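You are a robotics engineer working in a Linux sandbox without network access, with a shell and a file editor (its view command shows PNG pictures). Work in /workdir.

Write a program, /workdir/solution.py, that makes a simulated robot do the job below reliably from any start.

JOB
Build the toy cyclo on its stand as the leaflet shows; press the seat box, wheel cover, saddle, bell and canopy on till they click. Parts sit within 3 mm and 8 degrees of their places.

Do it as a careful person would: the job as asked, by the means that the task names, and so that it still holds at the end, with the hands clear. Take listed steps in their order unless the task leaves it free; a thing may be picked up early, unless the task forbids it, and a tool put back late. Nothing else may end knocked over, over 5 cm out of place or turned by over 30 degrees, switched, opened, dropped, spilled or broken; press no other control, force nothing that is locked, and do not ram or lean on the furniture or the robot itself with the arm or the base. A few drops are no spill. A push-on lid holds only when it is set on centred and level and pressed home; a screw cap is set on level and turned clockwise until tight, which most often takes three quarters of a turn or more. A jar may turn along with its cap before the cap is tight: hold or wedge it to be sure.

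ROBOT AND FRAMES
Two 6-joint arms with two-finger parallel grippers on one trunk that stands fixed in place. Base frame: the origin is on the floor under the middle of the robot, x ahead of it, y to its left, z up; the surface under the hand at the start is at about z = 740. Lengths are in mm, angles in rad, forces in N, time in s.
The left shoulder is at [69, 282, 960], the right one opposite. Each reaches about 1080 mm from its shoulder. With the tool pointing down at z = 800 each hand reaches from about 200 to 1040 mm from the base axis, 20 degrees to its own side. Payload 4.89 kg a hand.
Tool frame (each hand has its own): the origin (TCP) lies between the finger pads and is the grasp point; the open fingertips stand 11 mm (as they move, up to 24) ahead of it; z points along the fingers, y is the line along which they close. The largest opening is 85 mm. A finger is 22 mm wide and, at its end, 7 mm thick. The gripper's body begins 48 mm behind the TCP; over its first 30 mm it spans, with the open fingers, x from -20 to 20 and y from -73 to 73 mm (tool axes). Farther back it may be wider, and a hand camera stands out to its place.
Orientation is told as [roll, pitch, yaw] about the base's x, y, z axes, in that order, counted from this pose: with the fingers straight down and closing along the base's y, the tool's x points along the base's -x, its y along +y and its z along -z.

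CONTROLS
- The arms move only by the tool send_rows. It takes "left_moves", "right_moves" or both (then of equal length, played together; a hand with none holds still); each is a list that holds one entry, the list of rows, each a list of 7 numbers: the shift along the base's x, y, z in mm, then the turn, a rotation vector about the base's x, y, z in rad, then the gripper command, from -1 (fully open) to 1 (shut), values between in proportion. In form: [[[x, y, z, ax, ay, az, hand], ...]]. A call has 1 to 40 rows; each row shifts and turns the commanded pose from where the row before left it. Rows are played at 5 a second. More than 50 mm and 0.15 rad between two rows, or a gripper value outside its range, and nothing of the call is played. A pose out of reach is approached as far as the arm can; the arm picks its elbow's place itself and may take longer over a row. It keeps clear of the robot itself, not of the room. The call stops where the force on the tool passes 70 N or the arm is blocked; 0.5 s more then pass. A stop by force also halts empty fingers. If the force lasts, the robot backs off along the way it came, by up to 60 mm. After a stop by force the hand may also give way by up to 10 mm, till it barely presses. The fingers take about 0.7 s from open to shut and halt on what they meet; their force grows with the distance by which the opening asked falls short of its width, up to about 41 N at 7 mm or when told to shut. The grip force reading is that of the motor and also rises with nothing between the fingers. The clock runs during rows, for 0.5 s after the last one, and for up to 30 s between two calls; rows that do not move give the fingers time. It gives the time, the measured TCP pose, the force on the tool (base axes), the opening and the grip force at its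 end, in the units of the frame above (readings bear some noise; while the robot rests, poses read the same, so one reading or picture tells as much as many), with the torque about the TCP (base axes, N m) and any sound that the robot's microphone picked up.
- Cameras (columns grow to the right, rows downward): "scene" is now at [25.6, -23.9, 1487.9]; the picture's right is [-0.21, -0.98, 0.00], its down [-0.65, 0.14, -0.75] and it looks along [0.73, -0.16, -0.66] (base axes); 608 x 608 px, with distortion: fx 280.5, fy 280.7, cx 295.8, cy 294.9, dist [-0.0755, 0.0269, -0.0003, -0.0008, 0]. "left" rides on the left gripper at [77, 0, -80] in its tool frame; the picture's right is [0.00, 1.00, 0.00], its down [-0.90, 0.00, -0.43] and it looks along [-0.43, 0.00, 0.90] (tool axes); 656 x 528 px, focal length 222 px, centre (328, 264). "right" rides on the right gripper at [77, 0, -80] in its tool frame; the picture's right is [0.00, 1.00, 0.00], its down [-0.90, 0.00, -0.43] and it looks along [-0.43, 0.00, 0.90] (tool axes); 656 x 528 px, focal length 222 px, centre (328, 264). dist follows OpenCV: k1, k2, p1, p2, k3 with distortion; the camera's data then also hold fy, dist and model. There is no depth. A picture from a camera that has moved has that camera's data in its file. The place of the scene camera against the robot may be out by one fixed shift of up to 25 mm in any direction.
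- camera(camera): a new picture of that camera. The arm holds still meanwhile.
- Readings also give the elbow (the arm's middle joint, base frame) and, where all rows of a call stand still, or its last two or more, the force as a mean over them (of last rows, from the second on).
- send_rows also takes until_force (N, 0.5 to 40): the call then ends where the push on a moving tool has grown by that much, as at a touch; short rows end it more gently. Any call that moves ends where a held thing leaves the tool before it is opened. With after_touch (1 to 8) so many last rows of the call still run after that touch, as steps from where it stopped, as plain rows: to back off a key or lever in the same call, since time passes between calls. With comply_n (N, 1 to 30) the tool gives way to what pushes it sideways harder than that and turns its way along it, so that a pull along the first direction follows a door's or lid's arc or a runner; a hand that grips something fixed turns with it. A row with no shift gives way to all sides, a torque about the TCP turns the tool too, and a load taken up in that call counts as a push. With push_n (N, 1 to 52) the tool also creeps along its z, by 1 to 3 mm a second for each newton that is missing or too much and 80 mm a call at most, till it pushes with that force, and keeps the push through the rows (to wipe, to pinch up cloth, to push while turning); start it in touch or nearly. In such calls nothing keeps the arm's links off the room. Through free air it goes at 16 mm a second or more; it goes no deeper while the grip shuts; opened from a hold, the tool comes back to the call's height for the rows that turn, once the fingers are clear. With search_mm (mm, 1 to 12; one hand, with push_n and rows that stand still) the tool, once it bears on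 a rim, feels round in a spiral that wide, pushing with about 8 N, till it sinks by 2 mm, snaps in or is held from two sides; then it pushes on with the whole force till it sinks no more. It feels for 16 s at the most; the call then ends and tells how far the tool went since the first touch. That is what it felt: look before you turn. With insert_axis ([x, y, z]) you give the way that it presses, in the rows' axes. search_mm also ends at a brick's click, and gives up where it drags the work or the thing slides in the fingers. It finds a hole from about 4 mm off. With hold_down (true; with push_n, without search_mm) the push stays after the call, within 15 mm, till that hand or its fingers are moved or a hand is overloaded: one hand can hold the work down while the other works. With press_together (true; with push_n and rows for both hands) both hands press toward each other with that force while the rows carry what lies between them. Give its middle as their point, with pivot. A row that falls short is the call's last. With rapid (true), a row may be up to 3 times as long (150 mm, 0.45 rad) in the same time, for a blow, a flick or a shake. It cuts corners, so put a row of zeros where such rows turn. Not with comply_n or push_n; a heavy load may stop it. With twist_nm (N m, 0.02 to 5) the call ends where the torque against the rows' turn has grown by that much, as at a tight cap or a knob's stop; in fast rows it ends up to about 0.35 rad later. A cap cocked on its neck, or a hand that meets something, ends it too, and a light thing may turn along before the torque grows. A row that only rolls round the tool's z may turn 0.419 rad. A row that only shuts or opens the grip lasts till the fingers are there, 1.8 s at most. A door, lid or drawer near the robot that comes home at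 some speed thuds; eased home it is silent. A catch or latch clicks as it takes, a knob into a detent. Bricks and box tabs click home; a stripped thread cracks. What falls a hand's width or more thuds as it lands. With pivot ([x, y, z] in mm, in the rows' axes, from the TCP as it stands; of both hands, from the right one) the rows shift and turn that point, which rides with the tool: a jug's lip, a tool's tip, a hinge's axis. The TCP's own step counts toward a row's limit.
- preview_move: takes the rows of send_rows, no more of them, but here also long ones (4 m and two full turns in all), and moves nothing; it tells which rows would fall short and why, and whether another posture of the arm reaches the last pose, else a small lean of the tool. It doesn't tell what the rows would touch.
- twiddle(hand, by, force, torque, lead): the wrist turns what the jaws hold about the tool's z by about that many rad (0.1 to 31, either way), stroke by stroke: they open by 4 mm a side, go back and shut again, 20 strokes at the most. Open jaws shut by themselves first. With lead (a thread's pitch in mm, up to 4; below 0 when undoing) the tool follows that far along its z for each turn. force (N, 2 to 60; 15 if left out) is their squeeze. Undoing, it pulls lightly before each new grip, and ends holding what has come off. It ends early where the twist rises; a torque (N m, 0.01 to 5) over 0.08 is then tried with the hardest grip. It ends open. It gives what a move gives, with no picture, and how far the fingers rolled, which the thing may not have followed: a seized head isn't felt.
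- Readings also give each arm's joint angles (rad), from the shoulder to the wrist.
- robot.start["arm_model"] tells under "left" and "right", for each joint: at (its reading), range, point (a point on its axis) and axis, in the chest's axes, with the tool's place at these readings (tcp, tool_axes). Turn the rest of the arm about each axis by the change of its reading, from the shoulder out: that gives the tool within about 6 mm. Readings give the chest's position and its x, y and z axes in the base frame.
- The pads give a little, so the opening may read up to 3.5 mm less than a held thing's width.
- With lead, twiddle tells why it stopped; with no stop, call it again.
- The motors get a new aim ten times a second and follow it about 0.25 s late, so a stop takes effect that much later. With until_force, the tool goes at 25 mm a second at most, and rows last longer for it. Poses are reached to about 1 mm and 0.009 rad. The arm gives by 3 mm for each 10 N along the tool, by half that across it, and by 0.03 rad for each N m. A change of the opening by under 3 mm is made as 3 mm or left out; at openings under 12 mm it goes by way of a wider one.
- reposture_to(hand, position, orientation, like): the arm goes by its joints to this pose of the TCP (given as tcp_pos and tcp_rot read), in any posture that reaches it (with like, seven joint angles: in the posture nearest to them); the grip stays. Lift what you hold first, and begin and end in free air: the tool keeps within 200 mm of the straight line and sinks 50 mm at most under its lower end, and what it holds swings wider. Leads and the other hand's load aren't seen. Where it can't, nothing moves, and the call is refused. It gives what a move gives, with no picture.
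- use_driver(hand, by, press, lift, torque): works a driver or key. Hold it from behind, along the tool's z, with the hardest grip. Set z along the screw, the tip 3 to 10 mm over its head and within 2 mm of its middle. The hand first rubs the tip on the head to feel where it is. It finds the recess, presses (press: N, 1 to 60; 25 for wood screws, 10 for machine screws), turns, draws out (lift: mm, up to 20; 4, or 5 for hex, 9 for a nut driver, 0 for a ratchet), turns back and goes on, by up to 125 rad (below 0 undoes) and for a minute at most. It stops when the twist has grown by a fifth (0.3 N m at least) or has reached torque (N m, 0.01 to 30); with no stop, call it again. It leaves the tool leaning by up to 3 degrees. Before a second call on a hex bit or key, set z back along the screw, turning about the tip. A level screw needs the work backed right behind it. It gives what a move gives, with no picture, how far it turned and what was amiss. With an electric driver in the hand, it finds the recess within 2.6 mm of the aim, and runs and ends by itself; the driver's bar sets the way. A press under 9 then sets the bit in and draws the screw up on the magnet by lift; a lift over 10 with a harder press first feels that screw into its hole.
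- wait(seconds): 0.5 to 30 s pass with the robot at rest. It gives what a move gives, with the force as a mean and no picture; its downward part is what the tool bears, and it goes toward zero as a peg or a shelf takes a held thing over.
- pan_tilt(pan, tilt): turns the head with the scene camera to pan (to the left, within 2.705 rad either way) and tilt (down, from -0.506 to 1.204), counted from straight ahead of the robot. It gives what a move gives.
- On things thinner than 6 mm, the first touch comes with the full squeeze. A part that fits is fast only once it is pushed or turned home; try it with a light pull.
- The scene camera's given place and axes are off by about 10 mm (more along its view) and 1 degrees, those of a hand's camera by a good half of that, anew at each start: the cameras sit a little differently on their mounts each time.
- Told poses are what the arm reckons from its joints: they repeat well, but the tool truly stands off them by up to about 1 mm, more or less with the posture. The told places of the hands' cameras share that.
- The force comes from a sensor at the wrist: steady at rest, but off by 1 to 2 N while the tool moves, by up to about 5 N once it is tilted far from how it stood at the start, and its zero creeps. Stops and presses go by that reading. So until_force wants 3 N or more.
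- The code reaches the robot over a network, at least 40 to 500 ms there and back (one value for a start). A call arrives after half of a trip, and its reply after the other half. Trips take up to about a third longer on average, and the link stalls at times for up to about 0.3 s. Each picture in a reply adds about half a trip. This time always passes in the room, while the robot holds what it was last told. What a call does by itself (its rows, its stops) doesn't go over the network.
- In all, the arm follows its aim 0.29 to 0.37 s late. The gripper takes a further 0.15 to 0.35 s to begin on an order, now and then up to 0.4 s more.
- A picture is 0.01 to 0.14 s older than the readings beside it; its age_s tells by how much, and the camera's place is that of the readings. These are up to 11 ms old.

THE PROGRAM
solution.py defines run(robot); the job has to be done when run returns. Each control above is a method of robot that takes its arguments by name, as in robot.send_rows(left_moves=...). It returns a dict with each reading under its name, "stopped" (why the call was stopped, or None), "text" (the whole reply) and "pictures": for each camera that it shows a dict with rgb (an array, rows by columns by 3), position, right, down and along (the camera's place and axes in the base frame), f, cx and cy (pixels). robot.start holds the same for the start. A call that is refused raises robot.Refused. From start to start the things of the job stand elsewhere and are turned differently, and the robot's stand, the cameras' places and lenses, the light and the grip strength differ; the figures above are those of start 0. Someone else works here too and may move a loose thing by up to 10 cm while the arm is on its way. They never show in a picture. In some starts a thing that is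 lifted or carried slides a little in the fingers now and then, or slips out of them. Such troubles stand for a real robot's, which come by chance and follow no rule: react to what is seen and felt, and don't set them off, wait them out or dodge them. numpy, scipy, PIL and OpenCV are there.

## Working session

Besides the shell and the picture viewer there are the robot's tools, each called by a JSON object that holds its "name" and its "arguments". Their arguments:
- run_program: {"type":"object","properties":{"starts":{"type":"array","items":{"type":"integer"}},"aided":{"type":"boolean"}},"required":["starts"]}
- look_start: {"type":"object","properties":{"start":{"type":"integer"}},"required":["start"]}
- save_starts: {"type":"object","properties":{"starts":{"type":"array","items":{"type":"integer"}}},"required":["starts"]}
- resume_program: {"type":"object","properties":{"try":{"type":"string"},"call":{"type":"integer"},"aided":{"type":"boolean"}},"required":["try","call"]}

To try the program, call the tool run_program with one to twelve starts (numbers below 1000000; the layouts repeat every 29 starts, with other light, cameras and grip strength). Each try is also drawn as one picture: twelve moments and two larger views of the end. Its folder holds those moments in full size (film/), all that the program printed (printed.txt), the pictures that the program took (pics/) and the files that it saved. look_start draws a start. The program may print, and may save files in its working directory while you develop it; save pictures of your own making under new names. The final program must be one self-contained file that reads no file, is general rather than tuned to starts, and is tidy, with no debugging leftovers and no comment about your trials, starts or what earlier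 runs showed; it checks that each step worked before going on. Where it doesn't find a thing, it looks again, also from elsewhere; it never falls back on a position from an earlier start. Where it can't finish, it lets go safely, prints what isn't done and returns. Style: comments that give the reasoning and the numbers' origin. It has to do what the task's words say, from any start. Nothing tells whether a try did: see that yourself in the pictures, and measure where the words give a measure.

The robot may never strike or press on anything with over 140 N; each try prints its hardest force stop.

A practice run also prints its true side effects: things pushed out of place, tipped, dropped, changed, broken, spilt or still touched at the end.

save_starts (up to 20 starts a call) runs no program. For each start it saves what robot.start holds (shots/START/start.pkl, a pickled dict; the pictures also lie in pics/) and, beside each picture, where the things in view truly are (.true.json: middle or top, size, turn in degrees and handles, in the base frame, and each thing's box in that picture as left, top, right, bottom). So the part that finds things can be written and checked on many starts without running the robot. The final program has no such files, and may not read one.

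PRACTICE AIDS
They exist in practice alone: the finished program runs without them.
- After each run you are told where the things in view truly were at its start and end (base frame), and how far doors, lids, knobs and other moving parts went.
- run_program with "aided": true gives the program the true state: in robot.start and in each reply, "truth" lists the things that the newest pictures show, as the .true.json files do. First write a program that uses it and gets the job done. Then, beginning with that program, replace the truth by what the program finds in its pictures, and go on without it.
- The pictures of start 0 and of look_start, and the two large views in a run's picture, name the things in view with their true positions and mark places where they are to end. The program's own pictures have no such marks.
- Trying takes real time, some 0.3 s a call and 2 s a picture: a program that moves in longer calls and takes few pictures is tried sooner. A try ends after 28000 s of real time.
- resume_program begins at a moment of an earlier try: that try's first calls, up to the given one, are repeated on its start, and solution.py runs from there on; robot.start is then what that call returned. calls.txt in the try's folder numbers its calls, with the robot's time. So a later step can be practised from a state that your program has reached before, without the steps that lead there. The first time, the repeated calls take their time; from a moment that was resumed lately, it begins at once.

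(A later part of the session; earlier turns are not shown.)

```bash
cd /workdir && cat src/d_vision.py src/e_find.py
```

```text
# ----------------------------------------------------------------------------
# Pictures and edge fitting
# ----------------------------------------------------------------------------

def tint(rgb):
    """Log brightness and two log colour ratios: light and colour cast only add to them."""
    r, g, b = np.moveaxis(np.log(np.asarray(rgb, np.float32) + 12), -1, 0)
    return np.stack([(r + g + b) / 3, r - g, g - b], -1)


GAMMA = 2.2  # of the pictures; edges blur in linear light
EDGE_WEIGHTS = np.array([0.45, 1.3, 1.0], np.float32)  # shadows change brightness, not colour
CREASE_STEP = (0.12, 0, 0)  # two faces of one paint differ by about a quarter in brightness
# What lies behind a border may be in the thing's shadow: its loss of log brightness, and the trust in that.
SHADES = ((0, 1), (0.35, 0.8), (0.7, 0.8))


class View:
    """One picture with its camera. mount: told camera axes -> true ones."""

    def __init__(self, picture, side=None):
        self.rgb = picture["rgb"].astype(np.float32)
        self.light = 255 * (self.rgb / 255) ** GAMMA
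        self.tints = tint(cv2.GaussianBlur(self.rgb, (0, 0), 0.7))
        axes = np.array([picture["right"], picture["down"], picture["along"]]).T
        self.told = pose(picture["position"], Rotation.from_matrix(axes).as_matrix())
        self.f = np.array([picture["f"], picture.get("fy", picture["f"])])
        self.centre = np.array([picture["cx"], picture["cy"]]) - 0.5
        self.dist = np.array(picture.get("dist", np.zeros(5)), float)
        self.side, self.mount, self.hand = side, np.eye(4), []

    @property
    def camera(self):
        return self.told @ self.mount

    def pixels(self, local):
        """Pixels of points given in the camera's axes."""
        xy = local[..., :2] / np.maximum(local[..., 2:], 1e-3)
        if self.dist.any():
            k1, k2, p1, p2, k3 = self.dist
            x, y = xy[..., 0], xy[..., 1]
            r2 = np.minimum(x * x + y * y, 4.0)
            radial = 1 + r2 * (k1 + r2 * (k2 + r2 * k3))
            xy = np.stack([x * radial + 2 * p1 * x * y + p2 * (r2 + 2 * x * x),
                           y * radial + 2 * p2 * x * y + p1 * (r2 + 2 * y * y)], -1)
        return xy * self.f + self.centre

    def project(self, points):
        return self.pixels(apply(inv(self.camera), points))

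    def rays(self, pixels):
        xy = (pixels - self.centre) / self.f
        if self.dist.any():
            xy = cv2.undistortPoints(xy.reshape(-1, 1, 2), np.eye(3), self.dist).reshape(xy.shape)
        return unit(np.c_[xy, np.ones(len(xy))]) @ self.camera[:3, :3].T

    def inside(self, pixels, margin=3):
        size = np.array(self.rgb.shape[1::-1])
        return ((pixels > margin) & (pixels < size - 1 - margin)).all(-1)


def sample(image, pixels):
    pixels = pixels.astype(np.float32)
    return cv2.remap(image, pixels[..., 0], pixels[..., 1], cv2.INTER_LINEAR,
                     borderMode=cv2.BORDER_REPLICATE)


def outline(view, shape, T, others, spacing=2.5):
    """The visible borders that a shape would show at pose T.

    Gives per border point: its place on the shape, the way across it in the
    picture (toward the farther side), the step in tint that is due there, and
    whether it is a mere crease within one paint, which shows by its shading alone.
    """
    to_camera = inv(view.camera) @ T
    eye = inv(to_camera)[:3, 3]
    sight = shape.edge_point - eye
    front_a, front_b = dot(shape.edge_face_a, sight) < 0, dot(shape.edge_face_b, sight) < 0
    bend = dot(shape.edge_face_a, shape.edge_face_b)
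    rim = front_a != front_b
    k = np.flatnonzero(rim | (front_a & front_b & (bend < 0.8)))
    points, way = shape.edge_point[k], shape.edge_way[k]
    # A rounded edge shows its rim a little inside of the sharp one.
    faces = shape.edge_face_a[k] + shape.edge_face_b[k]
    out = unit(np.cross(way, sight[k]))
    out *= np.sign(dot(out, faces))[:, None]
    points = points + (rim[k] * shape.edge_bevel[k])[:, None] * (out - faces / (1 + bend[k])[:, None])
    local = apply(to_camera, points)
    at = view.pixels(local)
    along = view.pixels(apply(to_camera, points + 0.1 * way)) - at
    # Thin the samples out to one for every few pixels of border.
    share = np.minimum(norm(along) * 10 * shape.edge_length[k] / spacing, 1)
    keep = (local[:, 2] > 15) & view.inside(at) & (k * 0.618034 % 1 < share)
    points, at, along, distance = points[keep], at[keep], unit(along[keep]), norm(local[keep])
    across = np.c_[-along[:, 1], along[:, 0]]
    if not len(points):
        return points, across, points, np.zeros(0, bool)
    rays = view.rays(np.vstack([at + d * across for d in (-2.2, -0.9, 0, 0.9, 2.2)]))
    far, owner, paint, normal = cast(view.camera[:3, 3], rays, [(shape, T)] + others + view.hand)
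    far, owner, paint, normal = far.reshape(5, -1), owner.reshape(5, -1), paint.reshape(5, -1), normal.reshape(5, -1, 3)
    due = (TINTS[paint[3]] - TINTS[paint[1]]) * EDGE_WEIGHTS
    crease = paint[1] == paint[3]
    way = np.where(far[3] >= far[1], 1, -1)[:, None]
    across, due = way * across, way * due
    due[crease] = CREASE_STEP
    keep = ((far[2] > distance - 2) & (paint[0] == paint[1]) & (paint[3] == paint[4])
            & ((owner[1] == 0) | (owner[3] == 0)) & (paint != PAINT["hand"]).all(0)
            & np.where(crease, (dot(normal[1], normal[3]) < 0.6) & (owner[1] >= 0), norm(due) > 0.1))
    return points[keep], across[keep], due[keep], crease[keep]


def find_edges(view, at, across, due, crease, reach):
    """Searches across each border point for its step: pixel and clearness (0 to 1)."""
    t = np.arange(-reach - 1, reach + 1.01, 0.5)
    profile = sample(view.tints, at[:, None] + t[:, None] * across[:, None]) * EDGE_WEIGHTS
    step = profile[:, 4:] - profile[:, :-4]
    t = t[2:-2]
    response = 0
    for shade, trust in SHADES:
        shaded = due - np.outer(~crease, shade * EDGE_WEIGHTS[0] * X)
        along = dot(step, unit(shaded)[:, None])
        along[crease] = np.abs(along[crease])  # either face may be the brighter one
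        along *= np.clip(along / (norm(step) + 1e-6), 0, 1)  # steps of another colour count less
        response = np.maximum(response, trust * along / (0.5 * np.maximum(norm(shaded), CREASE_STEP[0])[:, None]))
    strength = np.minimum(response, 1.5)
    peak = np.zeros_like(response, bool)
    peak[:, 1:-1] = (response[:, 1:-1] >= response[:, :-2]) & (response[:, 1:-1] > response[:, 2:])
    score = np.where(peak, strength * np.exp(-0.5 * (t / reach) ** 2), 0)
    best = score.argmax(1)
    clear = np.where(score.max(1) > 0, np.clip(strength[np.arange(len(at)), best], 0, 1), 0)
    found = at + t[best][:, None] * across
    # The logarithm draws a blurred edge to its dark side, so the fine place is the
    # centroid of the step in the plain values, with brightness again counting less.
    u = np.arange(-2, 2.01, 0.5)
    for _ in range(2):
        values = sample(view.light, found[:, None] + u[:, None] * across[:, None])
        rise = values[:, -2:].mean(1) - values[:, :2].mean(1)
        grey = unit(values.mean(1))
        rise -= (0.85 * ~crease * dot(rise, grey))[:, None] * grey
        slope = np.maximum(dot(np.diff(values, axis=1), rise[:, None]), 0) ** 2
        found += (slope @ (u[1:] - 0.25) / (slope.sum(1) + 1e-6))[:, None] * across
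    return found, clear


class Freedom:
    """A rigid motion that a fit may give to the named bodies, or to the cameras of some views.

    shift and turn are the spreads expected along and about the frame's axes.
    """

    def __init__(self, moves, shift, turn, frame=None):
        self.moves, self.frame = moves, frame
        self.spread = np.r_[np.broadcast_to(shift, 3), np.broadcast_to(turn, 3)] + 1e-6
        self.amount = np.zeros(6)

    @property
    def motion(self):
        return pose(self.amount[:3], rot(self.amount[3:]))


class Support:
    """How well the pictures bear out a body's borders."""

    def __init__(self):
        self.borders = self.matched = self.evidence = 0.0

    def add(self, matched, crease):
        self.borders += (~crease).sum()
        self.matched += matched[~crease].sum()
        self.evidence += (matched - 0.4).sum()  # by chance, some 0.2 to 0.3 of the points match

    @property
    def share(self):
        return self.matched / max(self.borders, 1)


def fit(views, poses, freedoms, reaches=(6, 3, 2)):
    """Moves bodies and cameras till the bodies' borders lie on the pictures' edges.

    Gives the new poses and the support of each body that was free. reaches are the
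    pixels searched on either side of a border in each round.
    """
    start, poses, mounts = poses, dict(poses), [view.mount for view in views]
    cameras_free = any(f.frame is None for f in freedoms)
    names = [n for n in poses if cameras_free or any(n in f.moves for f in freedoms)]
    spread = np.concatenate([f.spread for f in freedoms])
    for reach in reaches:
        borders = []
        for view, name in itertools.product(views, names):
            others = [(SHAPES[n], T) for n, T in poses.items() if n != name]
            points, across, due, crease = outline(view, SHAPES[name], poses[name], others)
            if len(points) > 3:
                at = view.project(apply(poses[name], points))
                borders.append((view, name, points, across, crease, *find_edges(view, at, across, due, crease, reach)))
        for _ in range(4):
            amounts = np.concatenate([f.amount for f in freedoms])
            normal, pull = np.diag(spread ** -2), amounts / spread ** 2
            support = {name: Support() for name in names}
            for view, name, points, across, crease, found, clear in borders:
                world = apply(poses[name], points)
                local = apply(inv(view.camera), world)
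                miss = dot(view.pixels(local) - found, across)
                slope = across * view.f / local[:, 2:]
                slope = np.c_[slope, -dot(slope, local[:, :2]) / local[:, 2]] @ view.camera[:3, :3].T
                jacobian = np.zeros((len(miss), len(spread)))
                for k, f in enumerate(freedoms):
                    if name in f.moves or view in f.moves:
                        frame, sign = (view.camera, -1) if f.frame is None else (f.frame, 1)
                        lever = np.cross(world - frame[:3, 3], slope)
                        jacobian[:, 6 * k:6 * k + 6] = sign * np.c_[slope @ frame[:3, :3], lever @ frame[:3, :3]]
                # An edge is found to 0.4 px, and those of one body in one picture share an error of 0.08 px.
                weight = clear ** 2 * np.where(crease, 0.3, 1) / (1 + (miss / (0.25 * reach)) ** 2)
                weight /= 0.4 ** 2 + 0.08 ** 2 * len(miss)
                normal += jacobian.T @ (jacobian * weight[:, None])
                pull += jacobian.T @ (weight * miss)
                support[name].add(clear * np.exp(-0.5 * (miss / 0.8) ** 2), crease)
            for f, change in zip(freedoms, np.linalg.solve(normal, pull).reshape(-1, 6)):
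                f.amount = f.amount - change
            for name in names:
                poses[name] = start[name]
                for f in freedoms:
                    if name in f.moves:
                        poses[name] = f.frame @ f.motion @ inv(f.frame) @ poses[name]
            for view, mount in zip(views, mounts):
                view.mount = functools.reduce(np.matmul, [f.motion for f in freedoms if view in f.moves], mount)
    return poses, support


# ----------------------------------------------------------------------------
# Finding things on the table
# ----------------------------------------------------------------------------

WORK_AREA = np.array([(230, -800), (1200, 540)])  # the part of the table that the hands reach
SIGHTS = unit(np.array([d for d in itertools.product((-2, -1, 0, 1, 2), repeat=3) if max(map(abs, d)) == 2], float))
RANDOM = np.random.default_rng(0)


def in_work_area(points):
    return ((points[..., :2] > WORK_AREA[0]) & (points[..., :2] < WORK_AREA[1])).all(-1)


class Canvas:
    """A view at half size: how well each pixel matches each paint, and what is known to be there."""

    def __init__(self, view, known):
        self.view, self.eye, self.drawn = view, view.camera[:3, 3], {}
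        rows, self.columns = view.rgb.shape[0] // 2, view.rgb.shape[1] // 2
        pixels = 2.0 * np.mgrid[:self.columns, :rows].T.reshape(-1, 2)
        self.rays = view.rays(pixels)
        self.hand_far, _, self.hand_paint, _ = cast(self.eye, self.rays, view.hand)
        ground = self.eye + self.rays * ((TABLE_Z - self.eye[2]) / np.minimum(self.rays[:, 2:], -1e-3))
        self.usable = in_work_area(ground) & np.isinf(self.hand_far)
        bare = self.usable & np.isinf(self._draw(known)[0])
        tints = view.tints[:2 * rows:2, :2 * self.columns:2].reshape(-1, 3)
        table = self._table_tint(tints, pixels / view.centre - 1, bare if bare.sum() > 500 else np.isinf(self.hand_far))
        self.match = self._matches(tints - table)

    @staticmethod
    def _table_tint(tints, at, bare):
        """The table is the main bright thing in view; a quadratic follows its lighting."""
        u, v = at.T
        terms = np.c_[np.ones(len(u)), u, v, u * u, u * v, v * v]
        t, b = tints[bare][::5], terms[bare][::5]
        level, bend = np.median(t[t[:, 0] >= np.median(t[:, 0])], 0), np.zeros((6, 3))
        for width in (2, 1.5, 1, 1):
            weight = np.exp(-0.5 * norm((t - level - b @ bend) / np.multiply(width, (0.08, 0.02, 0.03))) ** 2)[:, None]
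            stiffness = np.diag([1e-6, 1, 1, 1, 1, 1]) * 0.002 * len(t)
            bend = np.linalg.solve(b.T @ (b * weight) + stiffness, b.T @ (weight * (t - level)))
        return level + terms @ bend

    @staticmethod
    def _matches(tints):
        """Per paint and pixel, 1 where no paint fits better, falling to 0."""
        likelihood = []
        for mean, (gloss,) in zip(TINTS, GLOSS):
            a, b = unit(mean[1:] - TINTS[PAINT["grey"], 1:] + 1e-3)
            scale = np.array([(1 / 0.27, 0, 0), np.array((0, a, b)) / gloss, np.array((0, -b, a)) / (0.012 + 0.3 * gloss)])
            miss = (tints - mean).astype(np.float32) @ scale.T.astype(np.float32)
            likelihood.append((1 + dot(miss, miss) / 5) ** -4 / np.float32(gloss))
        return (likelihood / np.maximum(np.max(likelihood, 0), 0.02)) ** 0.7

    def _draw(self, poses):
        """Per pixel, the distance and the paint of the nearest of these bodies."""
        nearest, paint = self.hand_far, self.hand_paint
        for name, T in poses.items():
            if name not in self.drawn or self.drawn[name][0] is not T:
                far, _, painted, _ = cast(self.eye, self.rays, [(SHAPES[name], T)])
                self.drawn[name] = T, far.astype(np.float32), painted.astype(np.uint8)
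            _, far, painted = self.drawn[name]
            nearest, paint = np.minimum(nearest, far), np.where(far < nearest, painted, paint)
        return nearest, paint

    def explain(self, poses):
        """Takes these bodies as known; gain is then what each paint would explain better."""
        self.far, paint = self._draw(poses)
        # A pixel that matches neither paint counts a little against the new one.
        self.gain = self.match - np.maximum(self.match[paint, np.arange(len(paint))], 0.3 * (1 - self.match))


@functools.cache
def skin_in_sight(shape):
    """Some skin points, their paints, and the area that each shows toward each of SIGHTS."""
    k = np.linspace(0, len(shape.skin) - 1, min(len(shape.skin), 320)).astype(int)
    points, areas = shape.skin[k], []
    for way in SIGHTS:
        eye = shape.middle + 3000 * way
        far = cast(eye, unit(points - eye), [(shape, np.eye(4))])[0]
        areas.append(np.maximum(shape.skin_normal[k] @ way, 0) * (far > norm(points - eye) - 0.5))
    areas = np.array(areas) * shape.skin_area.sum() / len(k)
    keep = (areas.max(0) > 0) & ~np.isin(shape.skin_paint[k], [PAINT[p] for p in ("cream", "spokes", "steel")])  # these tell nothing
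    return points[keep], shape.skin_paint[k][keep], areas[:, keep]


@functools.cache
def resting_poses(name):
    """The ways in which a thing can lie on the table, at the origin; the upright one first."""
    shape = SHAPES[name]
    volumes = [ConvexHull(s.corners).volume for s in shape.solids]
    weight_at = np.average([s.middle for s in shape.solids], axis=0, weights=volumes)
    hull = ConvexHull(shape.corners)
    height = -(hull.equations[:, :3] @ weight_at + hull.equations[:, 3])
    downs = [-Z]
    for k in np.argsort(height):
        down = hull.equations[k, :3]
        foot = weight_at + height[k] * down
        stable = (hull.equations[:, :3] @ foot + hull.equations[:, 3]).max() < 0.01
        if name in ROUND:
            new = all(abs((apply(same, downs) - down) @ ROUND[name]).min() > 0.2 for same in SAME_AFTER[name])
        else:
            new = all(max(apply(same, downs) @ down) < 0.9 for same in SAME_AFTER[name])
        if stable and new:
            downs.append(down)
    turns = [pose(axes=swing_onto(down, -Z)) for down in downs]
    return [shifted(T, -np.r_[apply(T, shape.middle)[:2], apply(T, shape.corners)[:, 2].min() - TABLE_Z]) for T in turns]


def middles(shape, poses):
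    return poses[:, :3, :3] @ shape.middle + poses[:, :3, 3]


def nudged(shape, poses, shifts, turns):
    """Many poses, each turned about the shape's middle and shifted."""
    moved = poses.copy()
    moved[:, :3, :3] = Rotation.from_rotvec(turns).as_matrix() @ poses[:, :3, :3]
    moved[:, :3, 3] += middles(shape, poses) + shifts - middles(shape, moved)
    return moved


def painted_area(canvases, shape, poses):
    """Per pose: the area (mm2, summed over the views) that it explains, and that which it shows."""
    points, paints, areas = skin_in_sight(shape)
    explained, shown = np.zeros(len(poses)), np.zeros(len(poses))
    for canvas in canvases:
        T = inv(canvas.view.camera) @ poses
        local = points @ T[:, :3, :3].transpose(0, 2, 1) + T[:, None, :3, 3]
        way = -np.einsum("hi,hij->hj", middles(shape, T), T[:, :3, :3])
        at = canvas.view.pixels(local)
        inside = canvas.view.inside(at)
        column, row = np.moveaxis(np.where(inside[..., None], at / 2 + 0.5, 0).astype(int), -1, 0)
        k = row * canvas.columns + column
        area = areas[(way @ SIGHTS.T).argmax(1)] * (inside & (dot(local, local) < canvas.far[k] ** 2))
        explained += dot(area, canvas.gain[paints, k])
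        shown += area.sum(1)
    return explained, shown


def first_guesses(canvases, shape, rests, count, tumbled):
    """Random poses that each put a skin point on the ray of a pixel with that point's paint."""
    points, paints, _ = skin_in_sight(shape)
    guesses = [np.zeros((0, 4, 4))]
    for canvas, paint in itertools.product(canvases, np.unique(paints)):
        pixels, own = np.flatnonzero(canvas.usable & (canvas.gain[paint] > 0.6)), points[paints == paint]
        n = min(int(count / len(canvases) * len(own) / len(points)) + 1, 30 * len(pixels))
        if n:
            T = nudged(shape, RANDOM.choice(rests, n), 0, RANDOM.uniform(0, 2 * np.pi, (n, 1)) * Z)
            if tumbled:  # leaning on something, or lying on it
                T = nudged(shape, T, RANDOM.exponential(30, (n, 1)) * Z, RANDOM.normal(0, 0.25, (n, 3)))
            rays = canvas.rays[RANDOM.choice(pixels, n)]
            point = np.einsum("hij,hj->hi", T[:, :3, :3], RANDOM.choice(own, n)) + T[:, :3, 3]
            T[:, :3, 3] += canvas.eye + rays * (point[:, 2:] - canvas.eye[2]) / rays[:, 2:] - point
            guesses.append(T)
    guesses = np.vstack(guesses)
    return guesses[in_work_area(middles(shape, guesses))]


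def distinct(name, poses, scores, apart, count):
    """The indices of the best poses that differ from each other in place or by 25 degrees."""
    chosen, order, at = [], np.argsort(-scores), middles(SHAPES[name], poses)
    while len(order) and len(chosen) < count:
        best = order[0]
        chosen.append(best)
        order = order[(norm(at[order] - at[best]) > apart) | (likeness(name, poses[order], poses[best]).max(0) < 0.9)]
    return chosen


def climb(canvases, shape, poses, steps, tumbled):
    """Improves each pose by random steps of falling size (mm), on the table or in all directions."""
    for step in np.repeat(steps, 3 if tumbled else 1):
        change = step * RANDOM.normal(size=(10 * len(poses), 6)) * (0.6 if tumbled else np.array([1, 1, 0, 0, 0, 1]))
        change[::10] = 0
        tries = nudged(shape, np.repeat(poses, 10, axis=0), change[:, :3], change[:, 3:] * 1.5 / shape.radius)
        scores = painted_area(canvases, shape, tries)[0].reshape(-1, 10)
        poses = tries[10 * np.arange(len(poses)) + scores.argmax(1)]
    return poses, scores.max(1)


def search(canvases, name, rests, tumbled):
    """The few poses at which a thing explains most of the pictures."""
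    shape, rests = SHAPES[name], np.array(rests)
    poses = first_guesses(canvases, shape, rests, 1600 * min(len(rests), 3), tumbled)
    if not len(poses):
        return []
    reach = min(0.25 * shape.radius + 3, 30)
    poses = poses[distinct(name, poses, painted_area(canvases, shape, poses)[0], reach, 24)]
    poses, scores = climb(canvases, shape, poses, np.geomspace(reach, 3, 6), tumbled)
    # Most parts look much the same turned round, so the best place gets all turns and sides.
    best = poses[scores.argmax()]
    if tumbled:
        turns = nudged(shape, np.tile(best, (24, 1, 1)), 0, Rotation.create_group("O").as_rotvec() @ best[:3, :3].T)
    else:
        rest = rests[(rests[:, 2, :3] @ best[2, :3]).argmax()]
        yaws = rotvec(best[:3, :3] @ rest[:3, :3].T)[2] + np.tile(np.arange(4) * np.pi / 2, len(rests))
        turns = nudged(shape, np.repeat(rests, 4, axis=0), apply(best, shape.middle) * (1, 1, 0), np.outer(yaws, Z))
    poses = np.vstack([poses[distinct(name, poses, scores, reach, 6)], turns])
    poses, scores = climb(canvases, shape, poses, np.geomspace(0.7 * reach, 0.7, 10), tumbled)
    return [poses[k] for k in distinct(name, poses, scores, reach, 6 if tumbled else 4) if scores[k] > 0.7 * scores.max()]


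def stands(name, T):
    """Whether a thing stands upright on the table."""
    return T[2, 2] > 0.9995 and abs(T[2, 3] - resting_poses(name)[0][2, 3]) < 1.2


def loose_freedom(name, T, shift):
    """The freedom of a loose thing; unless it stands on the table, its height and tilt are unsure too."""
    tilt, lift = (0.002, 0.2) if stands(name, T) else (0.15, 2.0)
    turn = min(2 * shift / SHAPES[name].radius, 0.3)
    return Freedom([name], (shift, shift, lift), (tilt, tilt, turn), pose(apply(T, SHAPES[name].middle)))


def misfit(name, T, known):
    """By how many mm a thing would sink into the table or into other things, or float above them."""
    shape = SHAPES[name]
    gaps = [clearance(shape.solids, T, apply(U, SHAPES[other].points)) for other, U in known.items()]
    return abs(min([apply(T, shape.corners)[:, 2].min() - TABLE_Z] + gaps))


class Sighting(NamedTuple):
    pose: np.ndarray
    area: float  # that it explains, mm2
    paint_share: float  # of the area that it shows
    support: Support

    @property
    def plausible(self):
        """A thing shows 0.4 to 0.95 of its paint and 0.35 to 0.95 of its borders; by chance both stay under 0.3."""
        return self.support.borders > 15 and min(self.paint_share, self.support.share) > 0.22 and (
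            self.support.share > 0.42 or self.paint_share + self.support.share > 0.9)


def sighting(canvases, name, known, T, freedom, reaches=(5, 4, 3, 2)):
    """Fits a thing from pose T on, and weighs the result."""
    for canvas in canvases:
        canvas.explain(known)
    poses, support = fit([canvas.view for canvas in canvases], {**known, name: T}, [freedom], reaches)
    explained, shown = np.ravel(painted_area(canvases, SHAPES[name], poses[name][None]))
    return Sighting(poses[name], explained, explained / max(shown, 1), support[name])


def find(canvases, name, known, rests, tumbled=False, expected=()):
    """The best sighting of a thing, or None. Of about equal ones the expected, or else an upright one, wins."""
    for canvas in canvases:
        canvas.explain(known)
    guesses = [*expected, *search(canvases, name, rests, False), *(search(canvases, name, rests, True) if tumbled else ())]
    found = [sighting(canvases, name, known, T, loose_freedom(name, T, 5)) for T in guesses]
    if not found:
        return None
    most_area, most_evidence = max(max(s.area for s in found), 1), max(max(s.support.evidence for s in found), 10)
    merits = [2 * s.area / most_area + s.support.evidence / most_evidence
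              + (0.2 if k < len(expected) else 0.1 * stands(name, s.pose))
              - (0.1 * np.clip(misfit(name, s.pose, known) - 2, 0, 8) if tumbled else 0) for k, s in enumerate(found)]
    return found[np.argmax(merits)]
```

```bash
cd /workdir && cat src/z_dev.py res.py lk.py sb.py mk.sh; ls runs | tail -20; ls runs/015_start51 | head -30
```

```text
# ---- dev hooks (not part of the final program) ----
import pickle, time, traceback
np.set_printoptions(precision=2, suppress=True, linewidth=170)
def _show(T): return f"{np.round(T[:3,3],1)} {np.round(Rotation.from_matrix(T[:3,:3]).as_euler('xyz',degrees=True),1)}"
class _Spy:
    def __init__(s, robot): s.r, s.start, s.n, s.truth, s.last, s.Refused, s.t, s.aim = robot, robot.start, globals().get('CALL0', 0), {}, None, robot.Refused, 0, {}
    def __getattr__(s, k):
        def call(**a):
            d = getattr(s.r, k)(**a); s.n += 1
            for t in d.get('truth', []): s.truth[t['name']] = t
            if 'heard' in d: print('   HEARD', s.n, d['heard'], a.get('push_n', ''))
            if k == 'send_rows':
                side = 'left' if 'left_moves' in a else 'right'; rows = np.array(a[side + '_moves'][0]); p = np.array(d[side + '_tcp_pos'])
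                with open('track.txt', 'a') as f: print(s.n, side, int(bool(d['stopped'])), int('push_n' in a), *rows[:, :3].sum(0).round(3), *p, *d[side + '_contact_force'], d[side + '_grip_width'], file=f)
            if k == 'camera': s.last = d['pictures'][a['camera']]
            else:
                s.t = d['time_s']
                if d['stopped'] and ('until_force' not in a or 'as was asked' not in d['stopped']): print('   STOP', s.n, d['stopped'][:100], _job.load and _show(_job.load.pose))
            return d
        return call
_spy = None; _job = None
def _wrap(cls, k, after):
    f = getattr(cls, k)
    def g(self, *a, **kw):
        t = time.time(); r = f(self, *a, **kw); after(self, a, r, time.time() - t); return r
    setattr(cls, k, g)
def _looked(arm, a, view, t):
    view.n = _spy.n
    pickle.dump(dict(side=arm.side, tool=arm.tool, opening=arm.opening, mount=arm.mount, poses=dict(_job.poses), built=list(_job.placed), truth=dict(_spy.truth),
                     held=_job.load and (_job.load.name, _job.load.grip), pic={k: v for k, v in _spy.last.items() if k != 'rgb'}), open(f'look{_spy.n:03d}.pkl', 'wb'))
_wrap(Arm, 'look', _looked)
def _planned(j, a, h, t):
    tl = lambda s: round(np.degrees(np.arccos(-(s.part @ h.grasp.tool)[2, 2])))
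    print(f"[{_spy.n}] {a[0]}: {h.arm.side} {'FINAL' if h.final else 'via '+_show(h.end.part)} w={h.grasp.width} open {h.start.opening:.0f}/{h.end.opening:.0f} tilt {tl(h.start)}/{tl(h.end)} cost {h.cost:.1f} at {h.start.part[:2,3].round()} ({t:.1f}s)")
_wrap(Job, 'plan', _planned)
_sight = Job.sight; _fits = []
def _s(j, *a):
    r = _sight(j, *a); _fits.append(r); return r
Job.sight = _s
_measure = Job.measure_grip
def _m(j):
    _fits.clear(); l = j.load; g0, s0 = l.grip, l.settled; r = _measure(j); m = SHAPES[l.name].middle; p = j.place(l.name)[:3, 3]
    d = apply(l.grip, m) - apply(g0, m); a = rotvec(l.grip @ inv(g0)) / DEG
    if s0 is not l.settled or norm(d) > 1.5 or norm(a) > 1.5 or _fits[0][2].share < 0.45:
        print(f"   [{_spy.n}] {'SLID' if s0 is not l.settled else 'grip'} {d} {a} shift {apply(r, p) - p} sup", ' '.join(f"{f[2].share:.2f}/{f[2].evidence:.0f}" for f in _fits), f"of {_fits[0][2].borders:.0f}")
    return r
Job.measure_grip = _m
_check = Job.check_seat
def _c(j, view, name):
    _fits.clear(); place = j.poses[name]
    try: _check(j, view, name)
    finally:
        T, shift, s = max(_fits, key=lambda f: f[2].evidence); off = inv(shift @ place) @ T; d, a = offset(name, T, shift @ place)
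        if d > 1.5 or a > 2.5 * DEG or s.share < 0.45 or name == 'canopy': print(f"   [{view.n}] seat {name} {apply(off, SHAPES[name].middle) - SHAPES[name].middle} {rotvec(off) / DEG} sup {s.share:.2f}/{s.borders:.0f}")
Job.check_seat = _c
_lmove = Load.move
def _lm(l, T, **o):
    r = _lmove(l, T, **o)
    if r and o.get('until_force') != 3: print(f"   [{_spy.n}] touch {o['until_force']} N at {(l.pose - T)[:3, 3]}")
    return r
Load.move = _lm
_wrap(Job, 'calibrate', lambda j, a, r, t: len(a[1]) > 1 and print('   mounts', [_show(x.mount) for x in j.arms], 'stand', _show(j.poses['stand'])))
_find = find
def find(c, name, known, rests, tumbled=False, expected=()):
    t = time.time(); r = _find(c, name, known, rests, tumbled, expected)
    moved = r and len(expected) == 1 and offset(name, r.pose, expected[0])
    if not r or (name != 'stand' and (not r.plausible or r.support.share < 0.45 or (_job.table is not None and (len(c) > 1 or moved[0] > 2 or moved[1] > 0.05)))):
        print(f"   [{_spy.n}] find {name} ({len(c)} views, {len(rests)}{'t' * tumbled}, {time.time() - t:.0f}s)", r and f"area {r.paint_share:.2f} edges {r.support.share:.2f}/{r.support.borders:.0f} {_show(r.pose)} mid {apply(r.pose, SHAPES[name].middle).round()}",
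              {k: v for k, v in _spy.truth.get({'frame': 'cyclo frame'}.get(name, name), {}).items() if k in ('centre', 'tilt', 'yaw')})
    return r
_advance = Job.advance
_KEYS = ('poses', 'table', 'placed', 'clicked', 'sagging', 'lost', 'handicap')
def _adv(j, name):
    if not j.load: pickle.dump(dict({k: getattr(j, k) for k in _KEYS}, arms=[(a.mount, a.grip) for a in j.arms], n=_spy.n), open(f'state{_spy.n:03d}.pkl', 'wb'))
    return _advance(j, name)
Job.advance = _adv
_init = Job.__init__
def _new(self, robot):
    global _job
    _job = self; _init(self, robot)
    if st := globals().get('RESUME'):
        for k in _KEYS:
            if k in st: setattr(self, k, st[k])
        if 'built' in st: self.placed = st['built']; self.clicked = set(st['built'])
        for a, (m, g) in zip(self.arms, st['arms']): a.mount, a.grip = m, g
        self.take_stock = lambda: None
Job.__init__ = _new
_run = run
def run(robot):
    global _spy
    _spy = _Spy(robot); t = time.time()
    try: _run(_spy)
    except Exception: traceback.print_exc(file=__import__('sys').stdout)
    out = []
    for n in PLACES:
        if (q := _spy.truth.get({'frame': 'cyclo frame'}.get(n, n))) and 'stand' in _job.poses:
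            e = np.array(q['centre']) - apply(_job.place(n), SHAPES[n].middle)
            if norm(e) > 1.6 or q['tilt'] > 2 and n not in IN_RACK: out.append(f"{n} {e.round(1)} tilt {q['tilt']}")
    print(f'calls {_spy.n} sim {_spy.t:.0f}s real {time.time() - t:.0f}s off:', out)
# res.py <run prefix> <call>: dev build that resumes from that run's saved state
import sys,glob,pickle,base64
src=''.join(open(f).read() for f in sorted(glob.glob('src/[a-z]_*.py')))
run=glob.glob(f'runs/{sys.argv[1]}*')[0]; st=pickle.load(open(f'{run}/state{int(sys.argv[2]):03d}.pkl','rb'))
src+=f"\nimport base64\nRESUME=pickle.loads(base64.b64decode({base64.b64encode(pickle.dumps(st))!r})); CALL0={st['n']}\n"
if len(sys.argv)>3: src+=open(sys.argv[3]).read()
open('solution.py','w').write(src); print(run,st.get('built') or st.get('placed'))
# lk.py run n1 n2 ... : overlay of the model on saved looks (env S scale, C crop or P part, N columns, RAW)
from dev import *
def look(run,n):
    if not os.path.isdir(run): run=glob.glob(f'/workdir/runs/{run}*')[0]
    d=pickle.load(open(f'{run}/look{n:03d}.pkl','rb')); L=sorted(glob.glob(f'{run}/look*.pkl'),key=lambda f:int(f.split('look')[-1][:-4])); F=[f for f in sorted(glob.glob(f'{run}/pics/*.png'),key=lambda f:int(os.path.basename(f).split('_')[0])) if '/000_' not in f and 'scene' not in f]; f=F[len(F)-len(L)+L.index(f'{run}/look{n:03d}.pkl')]
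    v=View(dict(d['pic'],rgb=cv2.imread(f)[:,:,::-1]),d['side']); v.mount=d['mount']; v.hand=[(hand_in_view(round(d['opening'])),d['tool'])]; v.n=n
    P=dict(d['poses'])
    if d['held']: P[d['held'][0]]=d['tool']@d['held'][1]
    return v,P,d
def looks(run): return sorted(int(f.split('look')[-1][:-4]) for f in glob.glob(glob.glob(f'/workdir/runs/{run}*')[0]+'/look*.pkl'))
def zoom(v,P,name,size=440,raw=False,T=None):
    T=P[name] if T is None else T
    px=v.project(apply(T,SHAPES[name].corners)); c=(px.min(0)+px.max(0))/2; h=max((px.max(0)-px.min(0)).max()/2*1.25,20); S=size/(2*h)
    M=np.array([[S,0,size/2-S*c[0]],[0,S,size/2-S*c[1]]]); im=cv2.warpAffine((255*(v.rgb[:,:,::-1]/255)**0.8).astype('u1'),M,(size,size),flags=cv2.INTER_CUBIC)
    if not raw:
        pts,ac,due,cr=outline(v,SHAPES[name],T,[(SHAPES[m],U) for m,U in P.items() if m!=name])
        for p,k in zip(v.project(apply(T,pts))@M[:,:2].T+M[:,2],cr): cv2.circle(im,(int(round(p[0])),int(round(p[1]))),1,(255,255,0) if k else (255,0,255),-1)
    cv2.putText(im,str(v.n),(5,20),0,0.7,(0,255,0),2); return im
if __name__=='__main__':
    ims=[]; S=float(os.environ.get('S',1)); crop=eval(os.environ.get('C','(0,0,656,450)'))
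    for n in map(int,sys.argv[2:]):
        v,P,d=look(sys.argv[1],n)
        if os.environ.get('P'):
            name=os.environ['P']; T=P.get(name); 
            if T is None: T=last
            last=T; ims.append(zoom(v,P,name,raw=bool(os.environ.get('RAW')),T=T)); continue
        im=overlay(v,P if not os.environ.get('RAW') else {},S,crop).copy(); cv2.putText(im,str(n),(5,20),0,0.7,(0,255,0),2); ims.append(im)
    cv2.imwrite('v/a.png',tile(ims,int(os.environ.get('N',3))))
def sub(f,a,b,n=1):
    f='/workdir/src/'+f; s=open(f).read(); assert s.count(a)==n,(f,a,s.count(a)); open(f,'w').write(s.replace(a,b))
def cut(f,a,b,new):
    """replace from the start of a up to the start of b (or the end)"""
    f='/workdir/src/'+f; s=open(f).read(); i=s.index(a); j=s.index(b,i+1) if b else len(s); open(f,'w').write(s[:i]+new+s[j:])
#!/bin/sh
cd /workdir; if [ "$1" = final ]; then cat src/[a-y]_*.py > solution.py; else cat src/[a-z]_*.py > solution.py; fi; python3 -c "import ast;ast.parse(open('solution.py').read())"; wc -l solution.py
008_start34
008_start36
008_start37
008_start40
008_start42
008_start45
008_start51
008_start52
009_start32
010_start32
011_start32
011_start34
012_start32
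012_start34
013_start34
014_start34
015_start32
015_start36
015_start40
015_start51
calls.txt
film
film.png
look004.pkl
look006.pkl
look008.pkl
look010.pkl
look012.pkl
look014.pkl
look016.pkl
look018.pkl
look021.pkl
look023.pkl
look026.pkl
look028.pkl
look032.pkl
look036.pkl
look039.pkl
look046.pkl
look049.pkl
look054.pkl
look058.pkl
look061.pkl
look066.pkl
look069.pkl
look074.pkl
look077.pkl
look080.pkl
look085.pkl
look088.pkl
```

```bash
cd /workdir && cat runs/015_start51/printed.txt | head -120; sed -n 165,200p runs/015_start51/calls.txt | cut -c1-220; awk '$1>=170 && $1<=196' runs/015_start51/track.txt
```

```text
   mounts ['[2.2 0.9 4. ] [ 0.4 -0.6  0.1]', '[ -1.5   0.6 -10.5] [ 0.3 -0.3  0. ]'] stand [819.7  22.2 740.1] [ -0.   0. -90.]
[28] canopy: left via [680. -25. 740.] [ 0.  0. 90.] w=53.8 open 74/74 tilt 15/15 cost 2.4 at [934.   5.] (2.5s)
   [32] find canopy (1 views, 1, 0s) area 0.94 edges 0.93/463 [940.  102.5 740. ] [  0.   -0.  172.6] mid [940. 103. 750.] {'centre': [941.0, 103.0, 749.0], 'yaw': 173.0, 'tilt': 0}
frame: the canopy lies otherwise than planned
[32] frame: left FINAL w=53.8 open 68/74 tilt 0/0 cost 2.4 at [849. 163.] (1.6s)
[54] front wheel pair: left FINAL w=9.3 open 29/29 tilt 15/0 cost 1.4 at [965. 274.] (0.3s)
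   [66] SLID [-1.59  0.28  6.86] [-0.21  4.7  -0.03] shift [-0.72  0.32  0.06] sup 0.42/-9 0.72/96 0.72/92 0.72/93 0.73/101 0.54/30 of 363
   [71] touch 4 N at [-0.5   0.42  0.  ]
[74] pedal crank: left FINAL w=36 open 56/56 tilt 0/15 cost 3.9 at [775. 276.] (3.4s)
   [85] SLID [ 0.1  -0.12  0.14] [-0.06 -2.46  0.13] shift [-0.57  0.05 -0.05] sup 0.55/20 0.59/32 0.58/31 of 126
   [93] seat pedal crank [-0.84  0.39 -1.28] [ 2.71 -2.78  1.05] sup 0.56/127
[93] single wheel: left FINAL w=9.3 open 29/29 tilt 15/30 cost 7.4 at [860. 276.] (4.9s)
   [105] SLID [ 1.78 -0.3   2.21] [ 0.11 -0.1  -0.19] shift [-0.59  0.11 -0.23] sup 0.43/2 0.76/23 0.77/25 0.45/4 0.49/8 0.54/10 of 65
   [108] grip [-0.24  0.3  -0.17] [-0.01 -0.14  0.36] shift [-0.4   0.06 -0.31] sup 0.43/2 0.44/2 0.45/3 0.42/1 0.42/1 0.21/-9 of 61
   [113] seat single wheel [0.31 0.78 0.53] [ 0.45 -0.03 -0.91] sup 0.44/72
[113] seat box: right FINAL w=67.6 open 85/82 tilt 0/0 cost 1.4 at [ 939. -355.] (0.5s)
   STOP 123 stopped in row 7 (right hand): the held thing left the tool; the commanded pose is now the measured  [ 940.2 -354.8  754.8] [ 0.1  0.4 65.1]
seat box: stopped in row 7 (right hand): the held thing left the tool; the commanded pose is now the measured one
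   [132] find seat box (3 views, 7t, 4s) area 0.95 edges 0.68/271 [ 940.5 -362.1  740. ] [-0.  -0.  59.9] mid [ 941. -362.  759.] {'centre': [941.0, -362.0, 759.0], 'yaw': 60.0, 'tilt': 0}
[132] seat box: right FINAL w=67.6 open 85/82 tilt 0/0 cost 1.4 at [ 941. -362.] (0.3s)
   [143] grip [ 0.12 -0.13  2.55] [-0.04 -0.4   0.22] shift [-0.37 -0.05 -0.17] sup 0.69/56 0.66/57 0.63/54 of 126
   HEARD 159 snap 22
[160] wheel cover: right FINAL w=46.8 open 67/67 tilt 0/0 cost 1.3 at [ 928. -212.] (0.3s)
   [170] SLID [ 0.04 -0.08  8.09] [ 0.2   1.04 -0.2 ] shift [-0.61  0.48  0.76] sup 0.22/-24 0.73/50 0.72/49 0.74/52 0.73/50 0.69/45 of 137
   HEARD 192 snap 30
   HEARD 193 pop 
[194] footrest: right FINAL w=53.6 open 74/74 tilt 0/0 cost 1.4 at [ 649. -118.] (0.4s)
[215] saddle: right via [657.2 -41.4 749.9] [85.2  0.   0. ] w=37.8 open 58/58 tilt 13/12 cost 2.1 at [ 911. -521.] (1.2s)
[231] saddle: right via [655.  -72.8 740. ] [ 0.  0. 90.] w=43.2 open 63/63 tilt 25/60 cost 5.8 at [657. -41.] (3.6s)
   [234] find saddle (1 views, 6t, 1s) area 0.79 edges 0.59/155 [656.  -42.  751.4] [86.  -6.7 -0.5] mid [653. -76. 753.] {'centre': [654.0, -75.0, 753.0], 'yaw': -1.0, 'tilt': 88}
saddle: the saddle lies otherwise than planned
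[234] saddle: right via [655.  -72.8 740. ] [ 0.  0. 90.] w=43.2 open 63/63 tilt 27/60 cost 6.5 at [656. -42.] (4.2s)
[249] saddle: right FINAL w=43.2 open 63/63 tilt 0/0 cost 0.9 at [655. -73.] (0.2s)
   [266] SLID [-0.05  0.06 -0.42] [ 0.    0.75 -0.01] shift [ 0.14 -0.37  0.54] sup 0.80/16 0.78/22 0.50/3 of 59
   HEARD 277 snap 12
[278] seat pad: right FINAL w=49.6 open 70/64 tilt 0/0 cost 1.3 at [ 743. -344.] (0.5s)
[297] handlebar: right FINAL w=19.8 open 40/40 tilt 0/0 cost 2.1 at [ 810. -507.] (1.3s)
   [308] SLID [-0.37  0.3   5.44] [-0.09 -0.3   0.  ] shift [ 0.19 -0.32  0.69] sup 0.48/16 0.78/48 0.79/50 0.80/52 0.75/46 0.47/15 of 132
[316] bell: right FINAL w=17.9 open 38/38 tilt 7/7 cost 2.4 at [ 985. -269.] (0.9s)
   [335] seat bell [-0.33 -0.59  1.42] [ 1.05 -0.06 -0.04] sup 0.68/49
   HEARD 340 snap 8
[341] backrest: right FINAL w=53.8 open 74/74 tilt 0/0 cost 0.9 at [ 613. -198.] (0.2s)
[360] canopy: left via [730. 150. 740.] [  0.   0. 180.] w=53.8 open 74/74 tilt 0/0 cost 1.0 at [940. 103.] (2.4s)
[376] canopy: right FINAL w=53.8 open 74/74 tilt 0/0 cost 1.7 at [730. 150.] (0.5s)
   [380] find canopy (1 views, 1, 0s) area 0.90 edges 0.98/330 [736.3 150.2 740. ] [ 0.  -0.   0.4] mid [736. 150. 750.] {'centre': [731.0, 150.0, 749.0], 'yaw': -180.0, 'tilt': 0}
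canopy: the canopy lies otherwise than planned
[380] canopy: right FINAL w=53.8 open 74/74 tilt 0/0 cost 2.3 at [736. 150.] (0.7s)
   [383] find canopy (1 views, 1, 0s) area 0.92 edges 0.97/329 [730.9 151.8 740. ] [   0.     0.  -179.6] mid [731. 152. 750.] {'centre': [731.0, 150.0, 749.0], 'yaw': -180.0, 'tilt': 0}
canopy: the canopy lies otherwise than planned
[383] canopy: right FINAL w=53.8 open 74/74 tilt 0/0 cost 1.7 at [731. 152.] (0.7s)
   HEARD 404 snap 16
   [409] seat canopy [-1.81  0.2  -0.79] [ 0.5  -0.93 -0.03] sup 0.96/527
   [412] seat canopy [-1.71  0.56 -1.89] [-0.43 -0.72 -0.26] sup 0.94/466
   [418] seat canopy [-1.52  0.14 -1.17] [-0.17 -1.28 -0.13] sup 0.96/529
   [421] seat canopy [-1.71  0.58 -1.73] [-0.48 -0.84 -0.15] sup 0.95/469
   [427] seat canopy [-1.3   0.08 -1.5 ] [-0.09 -1.45 -0.14] sup 0.96/520
   [430] seat canopy [-1.74  0.54 -1.88] [-0.34 -0.85 -0.19] sup 0.95/471
   [436] seat canopy [-1.82 -0.03 -0.75] [ 0.13 -1.95 -0.06] sup 0.96/507
   [439] seat canopy [-1.69  0.72 -1.87] [-0.56 -0.81 -0.36] sup 0.95/468
   [445] seat canopy [-1.64  0.06 -1.  ] [ 0.08 -2.47 -0.05] sup 0.97/503
   [448] seat canopy [-1.84  0.55 -1.9 ] [-0.54 -0.94  0.03] sup 0.95/469
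   [454] seat canopy [-1.44  0.05 -1.54] [ 0.04 -0.97 -0.17] sup 0.96/524
   [457] seat canopy [-1.79  0.57 -1.88] [-0.43 -0.85 -0.07] sup 0.95/472
   [463] seat canopy [-1.24  0.15 -1.63] [ 0.09 -1.87 -0.13] sup 0.96/527
   [466] seat canopy [-1.68  0.59 -1.86] [-0.5  -0.82 -0.18] sup 0.95/467
   [472] seat canopy [-1.34  0.12 -1.55] [-0.1  -1.7  -0.16] sup 0.96/526
   [475] seat canopy [-1.69  0.44 -1.93] [-0.39 -0.8  -0.25] sup 0.95/468
   [481] seat canopy [-1.77 -0.06 -1.07] [ 0.16 -2.24 -0.05] sup 0.96/505
   [484] seat canopy [-1.76  0.51 -1.73] [-0.44 -0.94 -0.09] sup 0.95/470
   [490] seat canopy [-1.64  0.14 -1.17] [ 0.05 -1.2  -0.16] sup 0.96/527
   [493] seat canopy [-1.7   0.55 -1.87] [-0.37 -0.81 -0.27] sup 0.95/471
   [499] seat canopy [-1.36  0.25 -1.62] [ 0.02 -1.54 -0.17] sup 0.97/523
   [502] seat canopy [-1.74  0.61 -1.74] [-0.63 -0.96 -0.15] sup 0.95/470
   [508] seat canopy [-1.28  0.13 -1.39] [-0.18 -1.5  -0.16] sup 0.97/518
   [511] seat canopy [-1.68  0.54 -1.75] [-0.41 -0.83 -0.25] sup 0.95/463
   [517] seat canopy [-1.21  0.21 -1.52] [-0.05 -1.94 -0.19] sup 0.97/524
   [520] seat canopy [-1.79  0.51 -1.95] [-0.49 -0.78 -0.15] sup 0.95/468
gave up on the canopy
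Not done: canopy.
calls 523 sim 1228s real 1099s off: ['wheel cover [ 0.1 -0.2  1.8] tilt 0', 'canopy [ 0.1  1.8 -0.6] tilt 1']
165 373.9 s send_rows
166 374.0 s camera
167 376.3 s send_rows
168 377.4 s send_rows
169 382.0 s send_rows
170 382.1 s camera
171 384.3 s send_rows
172 386.3 s send_rows
173 386.4 s camera
174 387.9 s send_rows
175 390.2 s send_rows
176 391.7 s send_rows
177 393.4 s send_rows
178 393.5 s camera
179 395.3 s send_rows
180 401.7 s send_rows
181 402.6 s send_rows
182 405.1 s send_rows
183 406.7 s send_rows
184 409.7 s send_rows
185 413.6 s send_rows
186 414.5 s send_rows
187 417.2 s send_rows
188 418.7 s send_rows
189 420.1 s send_rows
190 421.6 s send_rows
191 423.1 s send_rows
192 424.6 s send_rows
193 426.4 s send_rows
194 428.3 s send_rows
195 434.9 s send_rows
196 439.6 s send_rows
197 441.5 s send_rows
198 441.6 s camera
199 443.0 s send_rows
200 445.9 s send_rows
171 right 0 0 -0.74 0.405 8.17 819.1 -211.8 898.7 -0.2 -0.1 -0.2 46.8
172 right 0 0 0.16 0.105 -32.83 819.3 -211.6 866.0 -0.3 -0.2 -0.4 46.8
174 right 0 0 0.067 0.099 -0.402 819.3 -211.7 865.0 -0.3 0.0 0.0 46.8
175 right 0 0 0.067 0.199 -11.602 819.6 -211.5 853.2 -0.5 0.0 0.4 46.8
176 right 0 0 0.0 0.0 0.0 819.6 -211.5 853.2 -0.5 0.0 0.7 66.8
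177 right 0 0 -0.35 0.003 69.999 819.3 -211.5 923.3 0.2 -0.1 0.1 66.8
179 left 0 0 0.0 0.0 0.0 400.8 489.4 1060.1 -0.3 0.6 0.3 0.0
180 left 0 0 418.997 -487.209 -183.235 819.3 1.5 876.7 0.2 0.3 0.3 0.0
181 left 0 0 0.497 0.691 -12.835 819.8 2.5 863.7 -0.4 0.2 0.0 0.0
182 left 1 0 -0.003 -0.309 -15.835 819.7 2.4 854.2 -0.1 0.7 0.0 0.0
183 left 0 1 0.0 0.0 0.0 820.1 3.3 851.9 -4.8 4.7 25.0 0.0
184 right 0 0 0.0 0.0 0.0 819.3 -211.3 922.6 -0.1 -0.1 0.6 0.0
185 right 0 0 0.627 -1.514 -31.117 818.8 -212.9 892.1 -0.2 0.4 0.8 0.0
186 right 0 0 1.127 0.086 -13.617 819.7 -212.9 877.8 -0.2 -0.4 0.6 0.0
187 right 1 0 0.227 0.086 -15.317 820.4 -212.9 867.3 -0.7 -0.2 1.6 0.0
188 right 0 1 0.0 0.0 0.0 820.3 -212.8 867.0 -0.8 -0.3 9.2 0.0
189 right 0 1 0.0 0.0 0.0 820.3 -212.8 866.9 -1.3 -0.6 12.8 0.0
190 right 0 1 0.0 0.0 0.0 820.4 -212.8 866.8 -2.1 -0.6 16.5 0.0
191 right 0 1 0.0 0.0 0.0 820.4 -212.8 866.7 -3.3 -0.9 22.2 0.0
192 right 0 1 0.0 0.0 0.0 820.3 -213.2 866.0 -5.5 -1.3 29.9 0.0
193 right 0 0 0.0 0.0 60.0 819.8 -212.5 910.6 -0.4 0.2 -0.3 0.0
194 left 0 0 0.0 0.0 60.0 819.6 2.5 896.6 -0.2 0.1 -0.3 0.0
195 left 0 0 -419.6 487.5 163.4 400.5 489.5 1060.4 0.3 0.5 0.1 0.0
196 right 0 0 -171.271 94.791 -76.26 648.0 -117.8 835.3 0.1 -0.4 0.3 0.0
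```

```bash
cd /workdir; grep -h "HEARD" runs/*/printed.txt | awk '{print $3,$4,$5,$6}' | sed 's/[0-9]//g' | sort | uniq -c
```

```text
      1 pop   
     24 snap   
      1 thud   
```

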